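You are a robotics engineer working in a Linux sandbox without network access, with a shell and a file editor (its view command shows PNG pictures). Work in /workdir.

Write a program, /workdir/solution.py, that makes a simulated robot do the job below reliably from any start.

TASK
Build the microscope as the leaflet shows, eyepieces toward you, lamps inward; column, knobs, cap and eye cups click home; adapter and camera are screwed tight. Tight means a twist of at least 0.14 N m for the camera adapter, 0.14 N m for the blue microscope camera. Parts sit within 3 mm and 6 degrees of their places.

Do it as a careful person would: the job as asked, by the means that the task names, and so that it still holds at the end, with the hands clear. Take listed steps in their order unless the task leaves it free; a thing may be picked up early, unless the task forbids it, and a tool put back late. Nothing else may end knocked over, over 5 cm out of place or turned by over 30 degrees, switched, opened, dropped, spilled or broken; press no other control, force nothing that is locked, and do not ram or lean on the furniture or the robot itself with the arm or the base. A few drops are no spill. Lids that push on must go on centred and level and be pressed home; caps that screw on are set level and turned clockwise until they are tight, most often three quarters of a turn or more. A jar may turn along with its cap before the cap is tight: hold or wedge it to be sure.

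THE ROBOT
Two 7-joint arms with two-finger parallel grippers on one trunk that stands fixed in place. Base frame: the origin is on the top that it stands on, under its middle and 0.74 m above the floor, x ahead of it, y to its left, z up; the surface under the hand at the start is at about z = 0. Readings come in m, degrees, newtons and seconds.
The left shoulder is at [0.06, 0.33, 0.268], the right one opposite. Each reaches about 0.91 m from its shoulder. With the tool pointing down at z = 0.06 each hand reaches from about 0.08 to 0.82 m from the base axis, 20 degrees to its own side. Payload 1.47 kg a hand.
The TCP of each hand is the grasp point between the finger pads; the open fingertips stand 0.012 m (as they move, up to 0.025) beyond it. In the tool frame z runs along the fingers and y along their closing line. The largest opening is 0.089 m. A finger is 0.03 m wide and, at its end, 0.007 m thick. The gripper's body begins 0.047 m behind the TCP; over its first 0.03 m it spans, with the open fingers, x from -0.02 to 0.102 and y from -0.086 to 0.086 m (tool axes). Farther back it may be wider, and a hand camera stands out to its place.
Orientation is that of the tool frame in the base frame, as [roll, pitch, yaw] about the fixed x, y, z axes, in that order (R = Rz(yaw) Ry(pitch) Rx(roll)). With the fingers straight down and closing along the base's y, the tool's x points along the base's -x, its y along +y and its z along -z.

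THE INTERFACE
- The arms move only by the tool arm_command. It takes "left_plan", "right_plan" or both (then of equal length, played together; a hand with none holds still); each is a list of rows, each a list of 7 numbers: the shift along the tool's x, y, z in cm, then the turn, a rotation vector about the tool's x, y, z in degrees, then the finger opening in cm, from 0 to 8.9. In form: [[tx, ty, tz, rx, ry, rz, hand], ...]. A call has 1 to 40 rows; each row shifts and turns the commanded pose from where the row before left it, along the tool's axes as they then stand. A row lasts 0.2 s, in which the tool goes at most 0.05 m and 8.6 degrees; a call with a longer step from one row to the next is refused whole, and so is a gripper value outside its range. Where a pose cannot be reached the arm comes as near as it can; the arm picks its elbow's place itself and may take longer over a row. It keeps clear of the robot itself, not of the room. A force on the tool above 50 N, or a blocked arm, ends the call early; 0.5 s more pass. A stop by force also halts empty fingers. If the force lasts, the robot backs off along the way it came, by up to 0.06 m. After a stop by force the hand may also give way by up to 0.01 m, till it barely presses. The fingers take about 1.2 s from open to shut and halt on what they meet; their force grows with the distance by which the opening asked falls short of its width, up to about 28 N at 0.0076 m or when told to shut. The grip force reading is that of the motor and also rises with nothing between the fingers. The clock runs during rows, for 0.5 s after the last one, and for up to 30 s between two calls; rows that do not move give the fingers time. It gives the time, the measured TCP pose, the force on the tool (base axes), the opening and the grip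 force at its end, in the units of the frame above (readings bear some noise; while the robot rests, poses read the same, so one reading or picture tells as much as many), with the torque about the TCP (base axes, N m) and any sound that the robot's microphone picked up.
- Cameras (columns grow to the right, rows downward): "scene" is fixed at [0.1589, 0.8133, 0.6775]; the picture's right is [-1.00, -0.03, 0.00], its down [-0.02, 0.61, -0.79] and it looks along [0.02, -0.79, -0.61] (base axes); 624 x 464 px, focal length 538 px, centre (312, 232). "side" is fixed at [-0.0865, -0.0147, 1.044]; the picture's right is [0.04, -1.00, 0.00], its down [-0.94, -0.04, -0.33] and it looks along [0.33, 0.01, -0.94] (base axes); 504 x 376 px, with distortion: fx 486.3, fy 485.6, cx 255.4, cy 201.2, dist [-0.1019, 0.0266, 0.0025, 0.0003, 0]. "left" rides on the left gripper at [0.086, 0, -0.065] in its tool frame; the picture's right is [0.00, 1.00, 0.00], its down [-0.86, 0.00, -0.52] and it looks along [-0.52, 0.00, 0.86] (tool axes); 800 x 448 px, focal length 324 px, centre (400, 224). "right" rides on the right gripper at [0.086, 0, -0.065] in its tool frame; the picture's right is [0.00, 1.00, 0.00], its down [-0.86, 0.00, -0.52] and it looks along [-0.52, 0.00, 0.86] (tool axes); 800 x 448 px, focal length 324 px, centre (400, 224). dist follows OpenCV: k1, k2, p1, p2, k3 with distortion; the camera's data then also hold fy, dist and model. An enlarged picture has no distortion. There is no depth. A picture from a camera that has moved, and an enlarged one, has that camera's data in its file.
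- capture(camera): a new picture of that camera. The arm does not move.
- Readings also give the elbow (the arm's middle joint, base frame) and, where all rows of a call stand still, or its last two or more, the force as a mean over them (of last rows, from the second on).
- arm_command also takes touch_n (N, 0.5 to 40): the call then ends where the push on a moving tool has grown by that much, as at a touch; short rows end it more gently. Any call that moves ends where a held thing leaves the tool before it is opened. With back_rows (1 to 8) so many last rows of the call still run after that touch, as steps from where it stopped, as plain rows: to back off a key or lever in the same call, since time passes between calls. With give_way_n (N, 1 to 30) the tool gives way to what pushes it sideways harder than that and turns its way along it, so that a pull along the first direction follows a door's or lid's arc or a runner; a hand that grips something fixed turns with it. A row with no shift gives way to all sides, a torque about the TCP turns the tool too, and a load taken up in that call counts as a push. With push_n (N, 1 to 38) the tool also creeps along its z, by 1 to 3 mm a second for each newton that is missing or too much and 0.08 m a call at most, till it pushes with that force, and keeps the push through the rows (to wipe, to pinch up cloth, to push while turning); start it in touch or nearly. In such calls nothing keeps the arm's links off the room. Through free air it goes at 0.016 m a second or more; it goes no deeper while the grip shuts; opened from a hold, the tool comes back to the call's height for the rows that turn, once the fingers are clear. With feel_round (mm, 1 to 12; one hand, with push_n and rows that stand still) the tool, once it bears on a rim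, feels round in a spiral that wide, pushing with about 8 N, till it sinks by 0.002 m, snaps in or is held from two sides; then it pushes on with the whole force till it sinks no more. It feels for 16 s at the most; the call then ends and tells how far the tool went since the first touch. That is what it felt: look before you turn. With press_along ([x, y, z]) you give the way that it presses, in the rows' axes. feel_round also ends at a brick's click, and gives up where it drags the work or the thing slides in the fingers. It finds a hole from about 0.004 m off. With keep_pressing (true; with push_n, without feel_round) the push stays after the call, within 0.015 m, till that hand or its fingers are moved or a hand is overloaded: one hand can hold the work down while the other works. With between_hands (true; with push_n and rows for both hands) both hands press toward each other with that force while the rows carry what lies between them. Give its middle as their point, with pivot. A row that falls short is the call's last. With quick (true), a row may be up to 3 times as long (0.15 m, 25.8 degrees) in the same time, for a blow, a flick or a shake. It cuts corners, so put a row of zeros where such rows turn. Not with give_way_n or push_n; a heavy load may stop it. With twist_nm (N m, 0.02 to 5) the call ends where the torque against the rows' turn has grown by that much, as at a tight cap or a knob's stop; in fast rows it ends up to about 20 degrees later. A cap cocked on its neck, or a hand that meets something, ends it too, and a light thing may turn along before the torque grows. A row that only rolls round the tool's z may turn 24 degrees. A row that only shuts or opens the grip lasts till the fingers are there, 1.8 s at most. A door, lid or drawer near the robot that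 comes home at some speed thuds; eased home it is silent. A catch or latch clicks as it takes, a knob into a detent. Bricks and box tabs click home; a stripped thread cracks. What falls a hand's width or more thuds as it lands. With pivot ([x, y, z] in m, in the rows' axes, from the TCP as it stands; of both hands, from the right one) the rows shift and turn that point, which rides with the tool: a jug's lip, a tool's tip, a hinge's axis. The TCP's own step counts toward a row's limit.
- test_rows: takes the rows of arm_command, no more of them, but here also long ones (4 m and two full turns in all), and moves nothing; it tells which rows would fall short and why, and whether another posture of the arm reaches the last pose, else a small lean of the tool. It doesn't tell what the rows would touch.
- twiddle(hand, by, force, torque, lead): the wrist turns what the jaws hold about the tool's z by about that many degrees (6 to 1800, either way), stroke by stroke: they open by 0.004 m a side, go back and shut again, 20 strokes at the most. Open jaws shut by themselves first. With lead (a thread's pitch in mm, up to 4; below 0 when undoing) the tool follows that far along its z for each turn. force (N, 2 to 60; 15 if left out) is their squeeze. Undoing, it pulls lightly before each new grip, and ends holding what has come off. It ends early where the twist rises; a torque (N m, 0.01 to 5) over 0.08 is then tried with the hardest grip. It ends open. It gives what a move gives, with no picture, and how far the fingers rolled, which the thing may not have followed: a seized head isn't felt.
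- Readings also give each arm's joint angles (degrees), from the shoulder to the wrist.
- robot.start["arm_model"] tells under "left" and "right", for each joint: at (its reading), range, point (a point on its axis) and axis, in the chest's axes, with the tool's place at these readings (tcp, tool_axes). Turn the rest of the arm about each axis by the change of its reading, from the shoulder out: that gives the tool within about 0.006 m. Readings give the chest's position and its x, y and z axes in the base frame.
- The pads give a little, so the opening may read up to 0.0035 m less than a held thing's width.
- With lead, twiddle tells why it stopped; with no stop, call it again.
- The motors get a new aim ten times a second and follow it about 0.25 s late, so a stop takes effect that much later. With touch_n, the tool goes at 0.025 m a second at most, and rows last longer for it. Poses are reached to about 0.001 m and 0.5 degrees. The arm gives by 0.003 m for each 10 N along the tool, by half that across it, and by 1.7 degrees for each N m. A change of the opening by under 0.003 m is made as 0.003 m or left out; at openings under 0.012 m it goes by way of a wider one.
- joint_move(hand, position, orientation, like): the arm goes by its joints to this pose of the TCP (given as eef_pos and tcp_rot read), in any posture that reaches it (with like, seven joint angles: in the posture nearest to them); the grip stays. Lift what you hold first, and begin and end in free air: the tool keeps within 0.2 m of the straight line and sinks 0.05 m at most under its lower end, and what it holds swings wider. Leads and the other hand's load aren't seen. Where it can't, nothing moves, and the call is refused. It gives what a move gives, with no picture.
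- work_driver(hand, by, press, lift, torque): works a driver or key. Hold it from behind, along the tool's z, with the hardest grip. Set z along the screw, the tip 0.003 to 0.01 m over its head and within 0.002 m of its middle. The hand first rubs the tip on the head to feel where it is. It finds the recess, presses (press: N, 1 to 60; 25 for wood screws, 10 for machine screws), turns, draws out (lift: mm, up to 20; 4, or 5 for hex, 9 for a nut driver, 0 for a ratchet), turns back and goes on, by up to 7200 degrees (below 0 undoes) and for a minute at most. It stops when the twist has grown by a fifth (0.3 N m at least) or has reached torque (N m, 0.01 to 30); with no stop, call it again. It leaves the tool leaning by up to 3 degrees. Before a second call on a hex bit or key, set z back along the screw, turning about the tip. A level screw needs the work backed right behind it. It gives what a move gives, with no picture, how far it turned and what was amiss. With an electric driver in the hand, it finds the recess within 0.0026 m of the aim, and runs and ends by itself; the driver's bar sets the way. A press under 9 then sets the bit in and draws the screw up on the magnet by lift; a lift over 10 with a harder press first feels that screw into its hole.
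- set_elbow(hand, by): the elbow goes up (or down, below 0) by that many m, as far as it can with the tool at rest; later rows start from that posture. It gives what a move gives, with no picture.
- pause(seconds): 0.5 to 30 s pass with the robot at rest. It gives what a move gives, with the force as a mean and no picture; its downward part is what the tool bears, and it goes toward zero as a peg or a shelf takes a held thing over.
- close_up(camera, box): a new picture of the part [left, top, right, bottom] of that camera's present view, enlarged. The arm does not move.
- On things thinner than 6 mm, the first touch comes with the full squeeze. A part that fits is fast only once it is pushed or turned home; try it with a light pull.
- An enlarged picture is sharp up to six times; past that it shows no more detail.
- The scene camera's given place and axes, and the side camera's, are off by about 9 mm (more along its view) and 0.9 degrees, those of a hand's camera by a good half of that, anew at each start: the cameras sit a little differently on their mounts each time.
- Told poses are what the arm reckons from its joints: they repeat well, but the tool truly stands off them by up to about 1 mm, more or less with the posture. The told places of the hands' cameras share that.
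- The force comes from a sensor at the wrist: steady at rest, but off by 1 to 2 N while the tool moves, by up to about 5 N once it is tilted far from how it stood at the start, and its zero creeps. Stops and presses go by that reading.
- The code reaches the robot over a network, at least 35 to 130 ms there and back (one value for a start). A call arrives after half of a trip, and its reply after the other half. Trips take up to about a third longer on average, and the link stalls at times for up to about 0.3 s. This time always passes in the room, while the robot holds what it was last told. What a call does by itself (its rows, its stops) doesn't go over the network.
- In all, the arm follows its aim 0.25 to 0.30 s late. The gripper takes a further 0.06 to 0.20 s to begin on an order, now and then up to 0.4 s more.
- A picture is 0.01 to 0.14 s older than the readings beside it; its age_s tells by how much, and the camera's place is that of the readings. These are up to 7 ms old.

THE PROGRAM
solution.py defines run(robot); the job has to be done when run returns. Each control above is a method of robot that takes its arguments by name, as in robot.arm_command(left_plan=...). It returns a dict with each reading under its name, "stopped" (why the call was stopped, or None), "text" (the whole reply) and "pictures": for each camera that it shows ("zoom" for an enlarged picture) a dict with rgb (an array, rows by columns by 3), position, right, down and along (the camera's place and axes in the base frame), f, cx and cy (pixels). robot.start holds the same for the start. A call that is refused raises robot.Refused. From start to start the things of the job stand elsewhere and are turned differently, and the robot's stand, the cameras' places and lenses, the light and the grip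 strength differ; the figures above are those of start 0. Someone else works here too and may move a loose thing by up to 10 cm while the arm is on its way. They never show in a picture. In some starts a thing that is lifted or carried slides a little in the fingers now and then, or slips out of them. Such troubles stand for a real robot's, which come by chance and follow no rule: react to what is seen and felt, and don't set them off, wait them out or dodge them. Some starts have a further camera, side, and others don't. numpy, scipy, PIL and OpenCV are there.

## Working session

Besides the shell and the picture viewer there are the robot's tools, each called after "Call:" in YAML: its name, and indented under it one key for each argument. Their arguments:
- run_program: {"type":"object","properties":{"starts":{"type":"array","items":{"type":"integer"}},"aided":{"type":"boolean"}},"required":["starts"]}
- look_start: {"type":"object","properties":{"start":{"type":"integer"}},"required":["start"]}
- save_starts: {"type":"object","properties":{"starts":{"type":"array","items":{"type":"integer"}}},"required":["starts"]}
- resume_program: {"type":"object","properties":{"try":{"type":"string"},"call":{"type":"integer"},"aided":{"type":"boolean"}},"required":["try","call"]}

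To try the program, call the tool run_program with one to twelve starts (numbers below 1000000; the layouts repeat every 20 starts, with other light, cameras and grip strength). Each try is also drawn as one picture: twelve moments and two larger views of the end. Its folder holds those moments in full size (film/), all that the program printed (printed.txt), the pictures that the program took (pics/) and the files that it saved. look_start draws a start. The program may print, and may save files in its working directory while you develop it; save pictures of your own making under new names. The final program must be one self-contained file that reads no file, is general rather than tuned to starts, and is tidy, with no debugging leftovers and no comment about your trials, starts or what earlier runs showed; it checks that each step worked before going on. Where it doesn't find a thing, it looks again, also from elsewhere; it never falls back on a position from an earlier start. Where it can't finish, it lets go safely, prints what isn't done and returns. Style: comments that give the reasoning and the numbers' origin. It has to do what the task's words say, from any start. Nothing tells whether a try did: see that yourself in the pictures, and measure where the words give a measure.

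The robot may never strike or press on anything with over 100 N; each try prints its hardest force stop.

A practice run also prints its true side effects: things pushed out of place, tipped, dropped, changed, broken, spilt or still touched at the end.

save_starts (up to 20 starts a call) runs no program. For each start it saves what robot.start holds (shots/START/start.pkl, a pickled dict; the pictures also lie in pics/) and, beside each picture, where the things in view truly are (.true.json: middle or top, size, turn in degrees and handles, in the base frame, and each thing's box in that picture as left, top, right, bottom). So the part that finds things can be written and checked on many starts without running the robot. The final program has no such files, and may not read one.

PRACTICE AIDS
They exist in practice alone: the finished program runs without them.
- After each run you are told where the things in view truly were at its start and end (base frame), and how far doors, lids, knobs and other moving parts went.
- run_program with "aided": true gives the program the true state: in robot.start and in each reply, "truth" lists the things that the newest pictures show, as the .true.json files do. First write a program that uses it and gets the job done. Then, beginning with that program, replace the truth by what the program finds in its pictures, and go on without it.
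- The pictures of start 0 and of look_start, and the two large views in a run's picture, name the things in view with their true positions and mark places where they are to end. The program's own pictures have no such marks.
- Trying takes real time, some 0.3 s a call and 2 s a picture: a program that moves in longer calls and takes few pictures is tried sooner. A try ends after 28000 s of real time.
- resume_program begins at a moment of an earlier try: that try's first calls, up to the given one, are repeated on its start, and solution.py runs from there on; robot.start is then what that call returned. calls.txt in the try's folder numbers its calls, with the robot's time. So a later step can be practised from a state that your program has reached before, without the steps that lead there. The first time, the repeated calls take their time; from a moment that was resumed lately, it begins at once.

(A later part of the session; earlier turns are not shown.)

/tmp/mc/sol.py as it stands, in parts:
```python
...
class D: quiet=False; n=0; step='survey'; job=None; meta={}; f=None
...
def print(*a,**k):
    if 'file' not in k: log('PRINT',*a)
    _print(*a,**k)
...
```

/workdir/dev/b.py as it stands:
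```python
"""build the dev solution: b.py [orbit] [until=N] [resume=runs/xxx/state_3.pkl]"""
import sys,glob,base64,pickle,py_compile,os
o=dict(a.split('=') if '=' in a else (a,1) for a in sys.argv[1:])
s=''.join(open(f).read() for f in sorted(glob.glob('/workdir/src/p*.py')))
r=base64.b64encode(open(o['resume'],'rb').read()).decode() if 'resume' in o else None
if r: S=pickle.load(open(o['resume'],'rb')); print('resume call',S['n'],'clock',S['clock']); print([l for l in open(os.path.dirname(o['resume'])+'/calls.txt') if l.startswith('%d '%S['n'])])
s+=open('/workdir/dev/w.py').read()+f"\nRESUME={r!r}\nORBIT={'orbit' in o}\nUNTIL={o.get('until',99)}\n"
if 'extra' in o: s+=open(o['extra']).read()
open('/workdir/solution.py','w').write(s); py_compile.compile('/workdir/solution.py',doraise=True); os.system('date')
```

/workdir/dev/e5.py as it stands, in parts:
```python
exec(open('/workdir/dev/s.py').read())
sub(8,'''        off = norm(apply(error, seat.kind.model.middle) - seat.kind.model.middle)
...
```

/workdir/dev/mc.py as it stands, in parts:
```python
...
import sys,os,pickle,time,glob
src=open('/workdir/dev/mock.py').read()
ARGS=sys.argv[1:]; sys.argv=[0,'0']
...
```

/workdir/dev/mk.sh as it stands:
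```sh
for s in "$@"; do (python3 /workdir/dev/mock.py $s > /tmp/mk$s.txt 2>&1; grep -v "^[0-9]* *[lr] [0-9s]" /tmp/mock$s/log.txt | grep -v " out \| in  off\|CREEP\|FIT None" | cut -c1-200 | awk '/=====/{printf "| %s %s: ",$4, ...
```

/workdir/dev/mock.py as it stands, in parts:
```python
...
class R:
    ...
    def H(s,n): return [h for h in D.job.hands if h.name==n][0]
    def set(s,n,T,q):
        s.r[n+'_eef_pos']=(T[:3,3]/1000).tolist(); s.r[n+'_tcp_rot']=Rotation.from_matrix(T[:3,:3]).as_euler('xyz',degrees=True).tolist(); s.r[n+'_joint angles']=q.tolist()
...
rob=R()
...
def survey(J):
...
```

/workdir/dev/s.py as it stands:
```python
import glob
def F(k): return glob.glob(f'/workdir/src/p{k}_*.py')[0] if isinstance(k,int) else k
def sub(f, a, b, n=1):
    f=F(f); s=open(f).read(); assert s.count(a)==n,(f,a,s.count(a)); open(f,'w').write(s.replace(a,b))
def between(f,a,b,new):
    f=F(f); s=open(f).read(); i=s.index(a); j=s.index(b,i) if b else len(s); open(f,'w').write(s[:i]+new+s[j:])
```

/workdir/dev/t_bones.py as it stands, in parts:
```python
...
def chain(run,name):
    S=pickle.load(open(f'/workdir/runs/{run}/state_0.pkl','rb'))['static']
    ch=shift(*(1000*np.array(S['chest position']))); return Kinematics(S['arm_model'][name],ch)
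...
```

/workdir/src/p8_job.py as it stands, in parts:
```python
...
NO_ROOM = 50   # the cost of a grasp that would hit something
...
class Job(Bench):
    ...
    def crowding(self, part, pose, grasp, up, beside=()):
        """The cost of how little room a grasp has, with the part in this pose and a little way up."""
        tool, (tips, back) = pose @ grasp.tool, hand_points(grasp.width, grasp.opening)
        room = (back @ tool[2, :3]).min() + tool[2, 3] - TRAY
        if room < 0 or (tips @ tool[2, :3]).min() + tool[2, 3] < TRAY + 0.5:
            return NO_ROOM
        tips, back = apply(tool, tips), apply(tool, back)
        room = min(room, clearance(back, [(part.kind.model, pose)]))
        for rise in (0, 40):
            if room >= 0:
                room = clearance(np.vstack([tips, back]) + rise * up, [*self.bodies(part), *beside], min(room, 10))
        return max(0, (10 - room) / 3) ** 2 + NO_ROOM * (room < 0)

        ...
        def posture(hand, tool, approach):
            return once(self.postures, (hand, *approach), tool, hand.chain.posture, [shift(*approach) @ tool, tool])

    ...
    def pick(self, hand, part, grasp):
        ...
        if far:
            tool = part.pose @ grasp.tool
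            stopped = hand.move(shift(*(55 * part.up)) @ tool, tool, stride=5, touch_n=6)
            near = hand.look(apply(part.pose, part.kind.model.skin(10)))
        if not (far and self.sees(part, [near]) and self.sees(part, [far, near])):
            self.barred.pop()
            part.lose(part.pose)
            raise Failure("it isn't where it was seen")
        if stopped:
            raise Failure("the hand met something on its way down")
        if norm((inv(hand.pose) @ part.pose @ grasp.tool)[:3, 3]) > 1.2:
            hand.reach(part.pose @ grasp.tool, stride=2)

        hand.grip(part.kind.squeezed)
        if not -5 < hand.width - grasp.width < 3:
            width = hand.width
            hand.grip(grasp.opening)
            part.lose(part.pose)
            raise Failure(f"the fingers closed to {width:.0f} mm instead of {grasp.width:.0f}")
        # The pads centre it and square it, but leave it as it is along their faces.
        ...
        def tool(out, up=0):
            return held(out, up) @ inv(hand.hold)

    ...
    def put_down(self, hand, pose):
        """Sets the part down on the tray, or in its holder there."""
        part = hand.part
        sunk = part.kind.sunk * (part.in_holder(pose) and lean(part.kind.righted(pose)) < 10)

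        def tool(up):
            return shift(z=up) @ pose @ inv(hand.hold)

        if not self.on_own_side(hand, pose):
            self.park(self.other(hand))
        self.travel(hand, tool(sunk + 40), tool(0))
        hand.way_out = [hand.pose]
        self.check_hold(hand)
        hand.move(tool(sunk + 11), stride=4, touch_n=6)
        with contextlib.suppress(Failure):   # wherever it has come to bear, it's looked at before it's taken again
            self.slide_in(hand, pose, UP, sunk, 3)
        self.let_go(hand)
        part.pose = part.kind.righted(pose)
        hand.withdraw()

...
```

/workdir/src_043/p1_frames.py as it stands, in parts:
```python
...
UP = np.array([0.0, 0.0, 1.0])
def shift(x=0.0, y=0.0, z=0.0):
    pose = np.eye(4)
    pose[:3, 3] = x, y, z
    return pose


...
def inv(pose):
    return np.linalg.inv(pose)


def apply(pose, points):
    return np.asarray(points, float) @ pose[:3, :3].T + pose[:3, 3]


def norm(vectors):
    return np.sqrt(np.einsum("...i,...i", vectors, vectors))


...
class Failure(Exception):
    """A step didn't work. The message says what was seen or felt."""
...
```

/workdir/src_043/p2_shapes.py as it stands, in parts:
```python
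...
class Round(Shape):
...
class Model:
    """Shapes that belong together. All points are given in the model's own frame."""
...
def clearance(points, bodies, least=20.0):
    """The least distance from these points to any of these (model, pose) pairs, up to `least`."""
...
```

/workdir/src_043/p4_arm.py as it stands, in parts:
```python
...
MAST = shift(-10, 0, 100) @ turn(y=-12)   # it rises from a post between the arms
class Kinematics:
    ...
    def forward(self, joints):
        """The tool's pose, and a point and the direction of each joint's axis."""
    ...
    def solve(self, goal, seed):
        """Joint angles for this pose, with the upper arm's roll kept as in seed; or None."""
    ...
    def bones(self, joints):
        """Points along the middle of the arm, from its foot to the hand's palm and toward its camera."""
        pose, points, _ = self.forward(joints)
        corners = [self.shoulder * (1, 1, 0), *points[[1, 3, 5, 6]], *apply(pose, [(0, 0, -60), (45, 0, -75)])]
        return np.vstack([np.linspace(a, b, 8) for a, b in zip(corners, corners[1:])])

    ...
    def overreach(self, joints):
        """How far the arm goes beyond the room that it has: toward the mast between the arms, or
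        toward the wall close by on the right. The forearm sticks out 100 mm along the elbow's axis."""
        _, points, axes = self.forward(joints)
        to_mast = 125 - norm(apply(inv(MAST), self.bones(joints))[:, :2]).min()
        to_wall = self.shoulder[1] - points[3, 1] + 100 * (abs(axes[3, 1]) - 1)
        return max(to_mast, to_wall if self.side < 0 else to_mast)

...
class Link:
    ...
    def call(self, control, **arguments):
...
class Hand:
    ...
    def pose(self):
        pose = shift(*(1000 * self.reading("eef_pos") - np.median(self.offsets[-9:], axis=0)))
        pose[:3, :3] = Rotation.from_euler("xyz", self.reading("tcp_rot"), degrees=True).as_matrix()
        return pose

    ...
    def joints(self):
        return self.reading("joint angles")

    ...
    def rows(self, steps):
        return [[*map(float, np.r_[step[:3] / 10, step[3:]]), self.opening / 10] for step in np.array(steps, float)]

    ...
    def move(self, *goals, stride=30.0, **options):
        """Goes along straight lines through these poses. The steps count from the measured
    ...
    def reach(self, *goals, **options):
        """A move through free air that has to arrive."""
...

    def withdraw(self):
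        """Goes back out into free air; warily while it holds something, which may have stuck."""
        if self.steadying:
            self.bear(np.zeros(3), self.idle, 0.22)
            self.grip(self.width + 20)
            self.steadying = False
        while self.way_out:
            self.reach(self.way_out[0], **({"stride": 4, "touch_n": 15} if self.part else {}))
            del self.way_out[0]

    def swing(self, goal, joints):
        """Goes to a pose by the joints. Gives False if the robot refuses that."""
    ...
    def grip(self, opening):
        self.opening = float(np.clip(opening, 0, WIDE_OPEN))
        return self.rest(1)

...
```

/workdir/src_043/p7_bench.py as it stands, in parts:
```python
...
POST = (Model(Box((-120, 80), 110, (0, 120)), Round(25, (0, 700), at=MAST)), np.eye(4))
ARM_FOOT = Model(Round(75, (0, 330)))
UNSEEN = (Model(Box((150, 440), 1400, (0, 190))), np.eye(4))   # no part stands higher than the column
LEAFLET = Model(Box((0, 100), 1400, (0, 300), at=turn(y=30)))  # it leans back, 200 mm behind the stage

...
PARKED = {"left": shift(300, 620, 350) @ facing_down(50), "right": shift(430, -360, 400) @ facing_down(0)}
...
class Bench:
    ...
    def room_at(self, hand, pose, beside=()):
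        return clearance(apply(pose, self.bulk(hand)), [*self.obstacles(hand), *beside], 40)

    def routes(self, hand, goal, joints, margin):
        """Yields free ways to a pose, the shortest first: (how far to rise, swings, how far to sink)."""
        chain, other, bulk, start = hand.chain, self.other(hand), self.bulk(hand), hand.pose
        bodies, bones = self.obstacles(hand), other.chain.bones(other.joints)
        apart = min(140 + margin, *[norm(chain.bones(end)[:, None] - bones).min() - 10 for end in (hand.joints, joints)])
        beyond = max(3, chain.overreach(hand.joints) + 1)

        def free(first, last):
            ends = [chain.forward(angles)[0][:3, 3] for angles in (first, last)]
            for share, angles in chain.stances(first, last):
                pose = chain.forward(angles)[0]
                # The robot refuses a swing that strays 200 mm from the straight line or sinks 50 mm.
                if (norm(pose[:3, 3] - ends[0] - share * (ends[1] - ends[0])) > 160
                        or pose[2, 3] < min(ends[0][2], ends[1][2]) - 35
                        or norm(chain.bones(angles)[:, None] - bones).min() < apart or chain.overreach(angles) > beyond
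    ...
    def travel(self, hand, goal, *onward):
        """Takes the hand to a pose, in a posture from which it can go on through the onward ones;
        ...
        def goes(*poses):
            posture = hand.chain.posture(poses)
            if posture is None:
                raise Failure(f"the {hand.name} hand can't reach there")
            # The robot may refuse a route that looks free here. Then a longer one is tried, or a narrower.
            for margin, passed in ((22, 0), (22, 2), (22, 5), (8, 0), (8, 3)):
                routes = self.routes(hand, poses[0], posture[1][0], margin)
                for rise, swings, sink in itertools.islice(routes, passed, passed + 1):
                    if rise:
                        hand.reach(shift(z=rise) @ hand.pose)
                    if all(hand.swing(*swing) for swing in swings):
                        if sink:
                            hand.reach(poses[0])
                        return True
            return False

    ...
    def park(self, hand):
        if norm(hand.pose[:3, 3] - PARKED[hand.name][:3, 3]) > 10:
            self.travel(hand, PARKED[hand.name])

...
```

View /workdir/runs/043_start4/film.png

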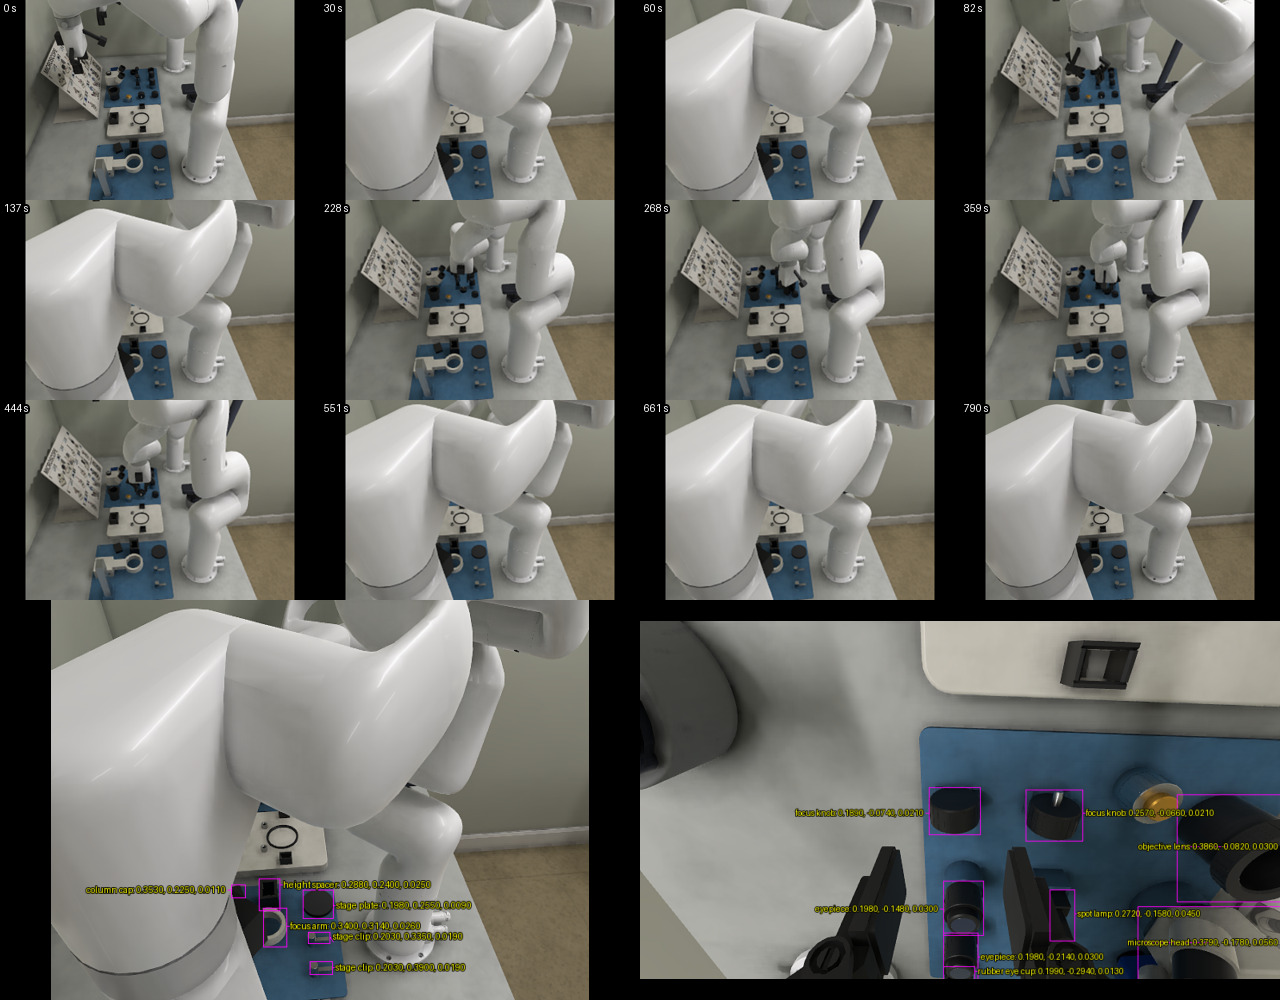

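```bash
cd /workdir; cat > dev/elb.py <<'E'

def run(robot):
    J=D.job=Job(robot); D.quiet=True
    def go(h,q):
        q=np.array(q,float); P=h.chain.forward(q)[0]
        if not h.swing(P,q):
            m=(q+h.joints)/2; h.swing(h.chain.forward(m)[0],m); h.swing(P,q)
    h=J.hands[0]; h.grip(44)
    go(h,[39,-39,-20,126,-18,137,168]); P=h.pose; a=h.joints
    st=np.r_[P[:3,:3].T@(-UP*28),0,0,0]
    print(robot.test_rows(left_plan=h.rows([st]*10))['text'][:300])
    h.move(shift(z=-280)@P); print(a.round(),h.joints.round(),h.pose[:3,3]); h.move(P)
    J.park(h)
    h=J.hands[1]; h.grip(44)
    go(h,[-33,-38,16,126,18,135,-166]); P=h.pose; print(h.joints,J.link.readings['right_elbow'])
    st=np.r_[P[:3,:3].T@(-UP*28),0,0,0]
    print(robot.test_rows(right_plan=h.rows([st]*10))['text'][:300])
    for d in (1,2,3,5,8):
        r=h.link.call('arm_command',right_plan=h.rows([st/28*d])); print(d,h.joints,J.link.readings['right_elbow'],h.pose[:3,3],r['stopped'],'leant' in r['text'])
        if r['stopped'] or 'leant' in r['text']: break
    r=robot.capture(camera='scene'); r=robot.capture(camera='side')
E
python3 dev/b.py extra=dev/elb.py
```

```text
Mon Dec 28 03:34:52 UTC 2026
```

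Call:
run_program:
  starts: [0]

```text
start 0: the program ran to its end; ended at 32 s after 16 calls; force stops 0; side effects: none; picture: runs/046_start0/film.png
truly, at the start (base frame, m): stage plate middle [0.199, 0.269, 0.009], turned -99.0 degrees; stage clip middle [0.203, 0.335, 0.019], turned -90.0 degrees; stage clip middle [0.203, 0.39, 0.019], turned -90.0 degrees; spot lamp middle [0.272, -0.158, 0.045], turned -90.0 degrees; spot lamp middle [0.272, -0.224, 0.045], turned -90.0 degrees; height spacer middle [0.272, 0.239, 0.025], turned -91.0 degrees; focus arm middle [0.34, 0.314, 0.026], turned -90.0 degrees; objective lens middle [0.381, -0.056, 0.03], turned -87.0 degrees; microscope head middle [0.379, -0.178, 0.056], turned -90.0 degrees; eyepiece middle [0.198, -0.148, 0.03], turned -90.0 degrees; eyepiece middle [0.198, -0.214, 0.03], turned -90.0 degrees; microscope column middle [0.37, 0.402, 0.093], turned -90.0 degrees; focus knob middle [0.19, -0.075, 0.021], turned 0.0 degrees; focus knob middle [0.256, -0.065, 0.021], turned 0.0 degrees; column cap middle [0.348, 0.223, 0.011], turned -83.0 degrees; rubber eye cup middle [0.209, -0.273, 0.013], turned -88.0 degrees
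truly, at the end (base frame, m): stage plate middle [0.199, 0.269, 0.009], turned -99.0 degrees; stage clip middle [0.203, 0.335, 0.019], turned -90.0 degrees; stage clip middle [0.203, 0.39, 0.019], turned -90.0 degrees; spot lamp middle [0.272, -0.158, 0.045], turned -90.0 degrees; spot lamp middle [0.272, -0.224, 0.045], turned -90.0 degrees; height spacer middle [0.272, 0.239, 0.025], turned -91.0 degrees; focus arm middle [0.34, 0.314, 0.026], turned -90.0 degrees; objective lens middle [0.381, -0.056, 0.03], turned -87.0 degrees; microscope head middle [0.379, -0.178, 0.056], turned -90.0 degrees; eyepiece middle [0.198, -0.148, 0.03], turned -90.0 degrees; eyepiece middle [0.198, -0.214, 0.03], turned -90.0 degrees; microscope column middle [0.37, 0.402, 0.093], turned -90.0 degrees; focus knob middle [0.19, -0.075, 0.021], turned 0.0 degrees; focus knob middle [0.256, -0.065, 0.021], turned 0.0 degrees; column cap middle [0.348, 0.223, 0.011], turned -83.0 degrees; rubber eye cup middle [0.209, -0.273, 0.013], turned -88.0 degrees
every row is in reach
[ 38. -39. -20. 126. -18. 137. 167.] [ 25. -20. -21. 163. -22.  82. 168.] [173.1 387.2 104.5]
[ -27.   -37.3   11.9  126.3   18.1  133.9 -162.3] [-0.0568, -0.2579, 0.5318]
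every row is in reach
1 [ -27.   -37.3   11.9  126.5   18.1  133.8 -162.3] [-0.0568, -0.2579, 0.5318] [ 175.7 -275.5  383. ] None False
2 [ -26.9  -37.4   11.9  126.9   18.   133.4 -162.3] [-0.0568, -0.2579, 0.5318] [ 175.7 -275.7  380.9] None False
3 [ -26.8  -37.5   11.9  127.5   18.   132.9 -162.4] [-0.058, -0.258, 0.5321] [ 175.8 -275.7  377.7] None False
5 [ -26.7  -37.6   11.9  128.4   18.   132.3 -162.5] [-0.0591, -0.2579, 0.5311] [ 176.  -275.6  373.2] None False
8 [ -26.4  -37.9   12.   129.9   17.9  131.  -162.7] [-0.06, -0.258, 0.531] [ 176.3 -275.7  365.1] None False
```

```bash
cd /workdir; cat dev/mock.py; cat dev/t_sw.py | head -30
```

```text
"""kinematic mock: runs the job's motion logic with perfect vision"""
import sys,os,pickle
os.makedirs('/tmp/mock'+sys.argv[1],exist_ok=True); os.chdir('/tmp/mock'+sys.argv[1])
exec(open('/workdir/solution.py').read())
st=int(sys.argv[1]); start=pickle.load(open(f'/workdir/shots/{st}/start.pkl','rb'))
import json
class R:
    class Refused(Exception): pass
    def __init__(s):
        s.start=start; s.r={k:v for k,v in start.items() if k!='pictures'}; s.T={}
    def H(s,n): return [h for h in D.job.hands if h.name==n][0]
    def set(s,n,T,q):
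        s.r[n+'_eef_pos']=(T[:3,3]/1000).tolist(); s.r[n+'_tcp_rot']=Rotation.from_matrix(T[:3,:3]).as_euler('xyz',degrees=True).tolist(); s.r[n+'_joint angles']=q.tolist()
    def out(s,dt,**k): s.r['clock']+=dt; return {**s.r,'stopped':None,'text':'','heard':None,**k}
    def joint_move(s,hand,position,orientation,like):
        T=shift(*(1000*np.array(position))); T[:3,:3]=Rotation.from_euler('xyz',orientation,degrees=True).as_matrix(); s.set(hand,T,np.array(like)); return s.out(3.5)
    def arm_command(s,**a):
        k={}; n=0
        for h in D.job.hands:
            rows=a.get(h.name+'_plan')
            if not rows: continue
            T=h.pose; q=h.joints; n=len(rows); seat=[x for x in STEPS if x.name==D.step]
            for r in rows:
                assert norm(r[:3])<=5 and (norm(r[3:6])<=8.6 or (norm(r[:5])==0 and abs(r[5])<=24)),r
                T2=T@twist(np.r_[np.array(r[:3])*10,r[3:6]])
                if h.part and seat and a.get('touch_n'):
                    Hm=D.job.home(seat[0]); p=(inv(Hm)@T2@h.hold)[:3,3]
                    if norm(p)<10 and p@seat[0].kind.way<seat[0].kind.drops-.3: k['stopped']='touch'; k['heard']='snap' if seat[0].finish==CLICKS and D.job.unclicked()==0 else None; break
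                T=T2; q2=h.chain.solve(T,q)
                if q2 is None: log('MOCK unreachable',q); 
                else: q=q2
            if a.get('twist_nm'): s.tw=getattr(s,'tw',0)+1; k['stopped']='twist' if s.tw%2==0 else None
            s.set(h.name,T,q); w=rows[-1][6]*10
            if w in(0,33) and getattr(s,'gw',0): w=s.gw
            s.r[h.name+'_gripper_width']=w/1000
        return s.out(1+.2*n,**k)
rob=R()
class FS:
    n=0
    def __init__(s,h): s.tool=h.pose
Hand.look=lambda h,points=None: FS(h)
Bench.measure=lambda *a,**k: True
Job.check_hold=lambda *a: 1
Bench.best_fit=lambda s,t,p,*a:(p,1)
_as=Job.astray; SEQ=[(-7,1),(5,0),(0,0)]*9
def fs(self): self.AS=SEQ.pop(0)
Job.find_stand=fs; Job.astray=lambda self:getattr(self,'AS',(0,0))
refine=lambda m,p,*a,**k:(p,1)
_st=Job.steady
def sty(self,h):
    g=getattr(rob,'gw',0); rob.gw=20; _st(self,h); rob.gw=g
Job.steady=sty
Job.screw=lambda *a: 0
_c2=Job.choose
def ch(self,*a):
    r=_c2(self,*a); rob.gw=r[2].width; return r
Job.choose=ch
_pk=Job.press_knobs
def pk(self): rob.gw=0; self.link.sounds+=['snap']*2; _pk(self)
Job.press_knobs=pk
Hand.bear=lambda *a:0
def survey(J):
    J.sweep(SWEEP); J.base.pose=shift(260,90,24); J.fixtures.append((LEAFLET,shift(460)))
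    global fine_mount
    fine_mount=lambda *a:(MOUNT,1,1)
    for h in J.hands[::-1]: J.calibrate(h,[])
    J.fixtures=[b for b in J.fixtures if b is not UNSEEN]
    P={0:[(403.7,314,0),(391,-178,0),(381,-56,0),(199,269,0),(370,402,0),(338,-263,0),(272,239,0),(348,223,7),(315,-82,0),(209,-272,0),(266,-288,0)],
       1:[(403.7,314,0),(391,-178,0),(381,-49,0),(211,249,0),(370,402,0),(362,-266,71),(283,239,15),(364,222,-2),(313,-47,0),(217,-287,0),(297,-283,0)],
       2:[(403.7,314,0),(391,-178,0),(387,-62,0),(221,289,0),(370,402,0),(334,-291,-2),(268,243,-3),(351,241,14),(316,-74,0),(198,-292,0),(269,-292,0)],
       3:[(403.7,314,0),(391,-178,0),(391,-73,0),(204,264,0),(370,402,0),(337,-274,17),(309,235,167),(376,232,169),(314,-83,0),(199,-293,0),(261,-280,0)],
       8:[(403.7,314,0),(391,-178,0),(388,-77,0),(211,249,0),(370,402,0),(389,-281,-3),(297,225,5),(374,245,22),(320,-74,0),(201,-278,0),(291,-287,0)]}[st]
    P=P[:9]+[(272,-148,90),(272,-214,90),(198,-148,0),(198,-214,0)]+P[9:]+[(190,-78,90),(256,-61,-90),(215,335,0),(215,390,0)]
    for t,p in zip(J.things[1:],P): t.pose=shift(p[0],p[1],t.kind.stand)@turn(z=p[2])
    for t in J.things: t.laid=t.pose
    if st==2: J.things[4].laid=shift(199,250,4)
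    J.fixtures+=[(t.kind.holder,t.pose) for t in J.things if t.kind.holder]
Job.survey=survey
run(rob); print(rob.r['clock'],D.n)
exec(open('/workdir/dev/off.py').read())
S=pickle.load(open('runs/037_start2/state_16.pkl','rb')); st=S['static']
chest=shift(*(1000*np.array(st['chest position']))); ch=Kinematics(st['arm_model']['left'],chest)
bodies=[(k.model,p) for k,(p,_) in zip(KIT,S['things']) if p is not None]; names=[k.name for k,(p,_) in zip(KIT,S['things']) if p is not None]
T=shift(153.5,119.8,289.9)@facing_down(2)@turn(y=36)
if T[0,2]<0: T=shift(153.5,119.8,289.9)@facing_down(2)@turn(y=-36)
for seed in([138,-53,-16,144,-41,111,126],[138,-53,-10,144,-41,111,126]):
  q0=ch.solve(T,seed); print(q0); q1=np.array([85,-14,4,125,-29,77,96.]); q2=np.array([58,26,20,103,-10,54,83.])
  bulk=np.vstack([fingers(45).skin(6),palm(45).skin(10)])
  for a,b in((q0,q1),(q1,q2)):
    for s in np.linspace(0,1,9):
        q=a+s*(b-a); P=ch.forward(q)[0]; c=[clearance(apply(P,bulk),[x],80) for x in bodies]; cb=[clearance(ch.bones(q),[x],200) for x in bodies]
        print(P[:3,3].round(),round(min(c)),names[np.argmin(c)],'bones',round(min(cb)),names[np.argmin(cb)])
  break
```

```bash
cd /workdir; python3 dev/b.py; cat > dev/t_stuck.py <<'E'
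import sys,os,pickle,time
src=open('/workdir/dev/mock.py').read(); sys.argv=[0,'0']
exec(src[:src.index('run(rob)')])
D.job=J=Job(rob); J.sweep=lambda *a:[]; J.calibrate=lambda *a:0; J.survey()
for h in J.hands:
    rob.set(h.name,PARKED[h.name],h.chain.posture([PARKED[h.name]])[1][0])
for name,q in(('right',[63,-20,1,163,1,37,-29]),('left',[13,-82,-72,178,-62,93,42])):
    h=rob.H(name); q=np.array(q,float); P=h.chain.forward(q)[0]; P=shift(z=(108.7 if name=='right' else 126)-P[2,3])@P; q2=h.chain.solve(P,q); print(q2,P[:3,3]); q=q if q2 is None else q2
    rob.set(name,h.chain.forward(q)[0],q); rob.r[name+'_gripper_width']=.046
    print('over',h.chain.overreach(q),'room',J.room_at(h,h.pose))
    for r in range(0,360,40):
        s=h.chain.solve(shift(z=r)@h.pose,q); print(r,s,s is not None and round(h.chain.overreach(s)),round(J.room_at(h,shift(z=r)@h.pose)))
    try: J.park(h); print('ok')
    except Failure as e: print(e)
    rob.set(h.name,PARKED[h.name],h.chain.posture([PARKED[h.name]])[1][0])
E
python3 dev/t_stuck.py
```

```text
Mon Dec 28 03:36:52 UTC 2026
[ 63.  -23.8   1.  161.6   1.   42.2 -29. ] [188.3 -66.7 108.7]
over 6.195854349894837 room 40
0 None False 40
40 None False 40
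80 None False 40
120 None False 40
160 None False 40
200 None False 40
240 None False 40
280 None False 40
320 None False 40
ok
None [163.4 402.1 126. ]
over -208.32763549018966 room 40
0 None False 40
40 None False 40
80 None False 40
120 None False 40
160 None False 40
200 None False 40
240 None False 40
280 None False 40
320 None False 40
ok
```

```bash
cd /workdir; sed -i 's/^    print(.over./    J.link.readings.update(rob.r)\n&/' dev/t_stuck.py; python3 dev/t_stuck.py
```

```text
[ 63.  -23.8   1.  161.6   1.   42.2 -29. ] [188.3 -66.7 108.7]
over 6.195854349894837 room 40
0 [ 63.  -23.8   1.  161.6   1.   42.2 -29. ] 6 40
40 [ 62.9 -29.5   1.  158.2   1.   51.3 -29. ] 32 40
80 [ 62.8 -33.4   1.  153.8   0.9  59.7 -29. ] 49 40
120 [ 62.7 -35.8   1.  148.5   0.9  67.2 -29. ] 59 40
160 [ 62.6 -36.8   1.  142.6   0.9  74.2 -29. ] 63 40
200 [ 62.5 -36.8   1.  136.1   0.9  80.7 -29. ] 63 40
240 [ 62.4 -35.8   1.  128.9   0.8  87.  -29. ] 59 40
280 [ 62.3 -34.1   1.  121.1   0.8  93.  -29. ] 52 40
320 [ 62.2 -31.6   1.  112.6   0.8  99.  -29. ] 41 40
ok
None [163.4 402.1 126. ]
over -208.32763549018966 room 11.210617262867824
0 [ 13. -82. -72. 178. -62.  93.  42.] -208 11
40 None False 16
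80 None False 16
120 None False 16
160 None False 16
200 None False 20
240 None False 32
280 None False 32
320 None False 40
ok
```

```bash
cd /workdir; cat > /tmp/e.py <<'E'
exec(open('/workdir/dev/s.py').read())
sub(4,'''        toward the wall close by on the right. The forearm sticks out 100 mm along the elbow's axis."""
        _, points, axes = self.forward(joints)
        to_mast = 125 - norm(apply(inv(MAST), self.bones(joints))[:, :2]).min()
        to_wall = self.shoulder[1] - points[3, 1] + 100 * (abs(axes[3, 1]) - 1)
''','''        toward the wall close by on the right. The forearm sticks out 100 mm along the elbow's axis,
        and 30 mm round the wrist."""
        (_, points, axes), bones = self.forward(joints), self.bones(joints)
        to_mast = 125 - norm(apply(inv(MAST), bones)[:, :2]).min()
        to_wall = self.shoulder[1] - 100 - min(points[3, 1] - 100 * abs(axes[3, 1]), bones[:, 1].min() - 30)
''')
sub(4,'''    def withdraw(self):
        """Goes back out into free air; warily while it holds something, which may have stuck."""
''','''    def reach_warily(self, goal):
        """What the hand holds may have stuck, or have swung round between the pads."""
        self.reach(goal, **({"stride": 4, "touch_n": 15} if self.part else {}))

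    def withdraw(self):
        """Goes back out into free air."""
''')
sub(4,'''            self.reach(self.way_out[0], **({"stride": 4, "touch_n": 15} if self.part else {}))
''','''            self.reach_warily(self.way_out[0])
''')
sub(7,'''                        if sink:
                            hand.reach(poses[0])
''','''                        if sink:
                            hand.reach_warily(poses[0])
''')
sub(7,'''        beyond = max(3, chain.overreach(hand.joints) + 1)
''','''        beyond = max(20 - 0.8 * margin, chain.overreach(hand.joints) + 1)   # the wall lies some 25 mm beyond
''')
sub(7,'''ARM_FOOT = Model(Round(75, (0, 330)))
''','''ARM_FOOT = Model(Round(75, (0, 330)))
NEAR_FOOT = Model(Round(95, (0, 330)))   # no hand works in there, where the arm has to fold up oddly
''')
sub(8,'''        tips, back = apply(tool, tips), apply(tool, back)
        room = min(room, clearance(back, [(part.kind.model, pose)]))
''','''        tips, back = apply(tool, tips), apply(tool, back)
        if clearance(back, [(NEAR_FOOT, shift(*hand.chain.shoulder[:2])) for hand in self.hands]) < 0:
            return NO_ROOM
        room = min(room, clearance(back, [(part.kind.model, pose)]))
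''')
sub(8,'''        if stopped:
            raise Failure("the hand met something on its way down")
        if norm((inv(hand.pose) @ part.pose @ grasp.tool)[:3, 3]) > 1.2:
''','''        miss = norm((inv(hand.pose) @ part.pose @ grasp.tool)[:3, 3])
        if stopped and miss > 3:   # a touch so near the end is the tray's
            raise Failure("the hand met something on its way down")
        if miss > 1.2 and not stopped:
''')
sub(8,'''        self.travel(hand, tool(sunk + 40), tool(0))
''','''        self.travel(hand, tool(sunk + 40), tool(0), tool(75))
''')
E
python3 /tmp/e.py; cp /tmp/mk0.txt /tmp/mk0_old.txt; cp /tmp/mk3.txt /tmp/mk3_old.txt; python3 dev/b.py; bash dev/mk.sh 0 3; echo; cat /tmp/mk0_old.txt
```

```text
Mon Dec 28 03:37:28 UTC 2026
done ['snap', 'snap', 'snap', 'snap', 'snap', 'snap'] []
1223.4999999999984 493
| stage plate: left L22/22 y-30>-30 1.5s | right clip: left L24/24 y30>-5 5.0s | left clip: left L24/24 y-0>35 1.1s | column real: left L0/0 y0>0 0.1s | spacer real: left L29/29 y-90>-90 0.4s | focus arm: left L0/0 y180>180 0.1s | left knob: left L0/1 y-90>90 0.1s | right knob: left L0/1 y90>-90 0.1s | column cap: left L0/0 y97>90 0.2s | left lamp: right L0/0 y90>90 0.2s | right lamp: right L0/0 y90>-90 0.1s | objective real: right L0/1 y60>150 0.5s | head real: right L0/1 y0>0 0.1s | camera adapter: right L0/1 y180>-150 1.1s | camera real: right L0/1 y90>180 0.6s | left eyepiece: right L24/19 y30>-27 5.9s | right eyepiece: right L24/12 y30>-0 2.4s | left eye: right L24/19 y-0>-27 5.8s | right eye: right L24/12 y-0>-0 2.5s 493 PRINT done ['snap', 'snap', 'snap', 'snap', 'snap', 'snap'] []
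493 PRINT 1223.4999999999984 493

done ['snap', 'snap', 'snap', 'snap', 'snap', 'snap'] []
1241.1999999999985 496
| stage plate: left L22/22 y-150>-150 1.7s | right clip: left L24/24 y30>-5 5.0s | left clip: left L24/24 y-0>35 1.1s | column real: left L0/0 y0>0 0.1s | spacer real: left L29/29 y-103>-90 0.3s | focus arm: left L0/0 y180>180 0.2s | left knob: left L0/1 y-90>90 0.1s | right knob: left L0/1 y90>-90 0.1s | column cap: left L0/0 y79>90 0.4s | left lamp: right L0/0 y90>90 0.2s | right lamp: right L0/0 y90>-90 0.1s | objective real: right L0/1 y90>150 0.4s | head real: right L0/1 y0>0 0.2s | camera adapter: right L0/1 y180>-150 1.1s | camera real: right L0/1 y107>180 0.4s | left eyepiece: right L24/19 y30>-27 6.7s | right eyepiece: right L24/12 y30>-0 5.0s | left eye: right L24/19 y-0>-27 6.4s | right eye: right L24/12 y-0>-0 1.2s 496 PRINT done ['snap', 'snap', 'snap', 'snap', 'snap', 'snap'] []
496 PRINT 1241.1999999999985 496


done ['snap', 'snap', 'snap', 'snap', 'snap', 'snap'] []
1215.3999999999983 492
| stage plate: left L22/22 y-150>-150 2.9s | right clip: left L24/24 y30>-5 4.9s | left clip: left L24/24 y-0>35 1.2s | column real: left L0/0 y0>0 0.1s | spacer real: left L29/29 y-90>-90 0.3s | focus arm: left L0/0 y180>180 0.1s | left knob: left L0/1 y-90>90 0.1s | right knob: left L0/1 y90>-90 0.1s | column cap: left L0/0 y97>90 0.1s | left lamp: right L0/0 y90>90 0.2s | right lamp: right L0/0 y90>-90 0.1s | objective real: right L0/1 y60>150 0.4s | head real: right L0/1 y0>0 0.2s | camera adapter: right L0/1 y180>-150 1.3s | camera real: right L0/1 y90>180 0.5s | left eyepiece: right L24/19 y30>-27 6.0s | right eyepiece: right L24/12 y30>-0 2.0s | left eye: right L24/19 y-0>-27 6.7s | right eye: right L24/12 y-0>-0 3.0s 492 PRINT done ['snap', 'snap', 'snap',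 'snap', 'snap', 'snap'] []
492 PRINT 1215.3999999999983 492
```

```bash
cd /workdir; cat src/p*.py > /tmp/all.py; awk 'length>120{print FILENAME":"FNR": "length}' src/p*.py; python3 -m pyflakes /tmp/all.py 2>&1 | head; python3 - <<'E'
import re,collections,ast
s=open('/tmp/all.py').read(); t=ast.parse(s)
names=[n.name for n in ast.walk(t) if isinstance(n,(ast.FunctionDef,ast.ClassDef))]+[x.id for n in t.body if isinstance(n,ast.Assign) for tt in n.targets for x in ast.walk(tt) if isinstance(x,ast.Name)]
names+=list({n.attr for n in ast.walk(t) if isinstance(n,ast.Attribute) and isinstance(n.ctx,ast.Store)})
for n in sorted(set(names)):
    if len(re.findall(r'\b'+n+r'\b',s))<2: print('unused',n)
E
grep -n -i "trial\|start [0-9]\|earlier\|run[s ]" /tmp/all.py | head -20; grep -n -B3 -A3 "^# -----" /tmp/all.py | grep -v "^--$" | cut -c1-70 | head -120
```

```text
src/p3_kit.py:32: 124
src/p3_kit.py:99: 121
src/p4_arm.py:190: 125
src/p6_search.py:38: 123
src/p6_search.py:75: 125
src/p6_search.py:126: 122
src/p7_bench.py:68: 123
src/p7_bench.py:115: 121
src/p8_job.py:143: 122
src/p8_job.py:358: 137
src/p8_job.py:398: 123
src/p8_job.py:546: 122
src/p8_job.py:618: 122
python3.13: No module named pyflakes
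unused run
321:# whose x runs from the stage to the column.
913:        def misses(trial):
914:            return np.concatenate([((shot.pixels(apply(place(trial), points)) - found) * normals).sum(1)
7-import numpy as np
8-from scipy.spatial.transform import Rotation
9-
10:# -----------------------------------------------------------------
11-# Frames. Lengths are in mm and angles in degrees throughout; a pos
12:# -----------------------------------------------------------------
13-
14-UP = np.array([0.0, 0.0, 1.0])
15-
80-    """A failure that no further try would mend."""
81-
82-
83:# -----------------------------------------------------------------
84-# Shapes. One description of each thing serves to find it in pictur
85-# hides, and to keep the hand clear of it.
86:# -----------------------------------------------------------------
87-
88-DARK, PALE, BLUE, GOLD, SHINY = range(5)   # a shiny thing has no c
89-
277-    return least
278-
279-
280:# ----------------------------------------------------------------
281-# The gripper, in the tool frame. Sizes are from the robot's data 
282:# ----------------------------------------------------------------
283-
284-WIDE_OPEN = 88.9
285-PAD = 15.5   # half a finger's width
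315-                 Box((66, 104), 44, (-95, -54)), Box((38, 80), 16,
316-
317-
318:# ----------------------------------------------------------------
319-# The kit. Sizes were measured from close-ups; how the parts go to
320-# A part's frame has its origin under its axis, z up and x as the 
321-# whose x runs from the stage to the column.
322:# ----------------------------------------------------------------
323-
324-TRAY = 4.0   # the trays' thickness
325-X, Y, Z = facing_down(90), facing_down(), turn(x=90)   # tools tha
494-KIT = [BASE, ARM, HEAD, OBJECTIVE, PLATE, COLUMN, CAMERA, SPACER, 
495-       LAMP, LAMP, EYEPIECE, EYEPIECE, CUP, CUP, KNOB, KNOB, CLIP,
496-
497:# ----------------------------------------------------------------
498-# The arms.
499:# ----------------------------------------------------------------
500-
501-MAST = shift(-10, 0, 100) @ turn(y=-12)   # it rises from a post b
502-
788-        self.offsets.append(1000 * self.reading("eef_pos") - shot.
789-        return shot
790-
791:# ----------------------------------------------------------------
792-# Pictures. A thing is measured by laying its model's edges on tho
793:# ----------------------------------------------------------------
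794-
795-
796-class View:
1088-        return found[:count]
1089-
1090-
1091:# ---------------------------------------------------------------
1092-# The bench: what stands where, as far as it has been seen, and m
1093:# ---------------------------------------------------------------
1094-
1095-TABLE = (Model(Box(1400, 2000, (-50, 0))), np.eye(4))
1096-POST = (Model(Box((-120, 80), 110, (0, 120)), Round(25, (0, 700),
1402-        return next(tool for count, tool in options if count >= 0
1403-
1404-
1405:# ---------------------------------------------------------------
1406-# The job.
1407:# ---------------------------------------------------------------
1408-
1409-RESTS, CLICKS, SCREWS, WAITS = range(4)   # how a part is made fa
1410-
```

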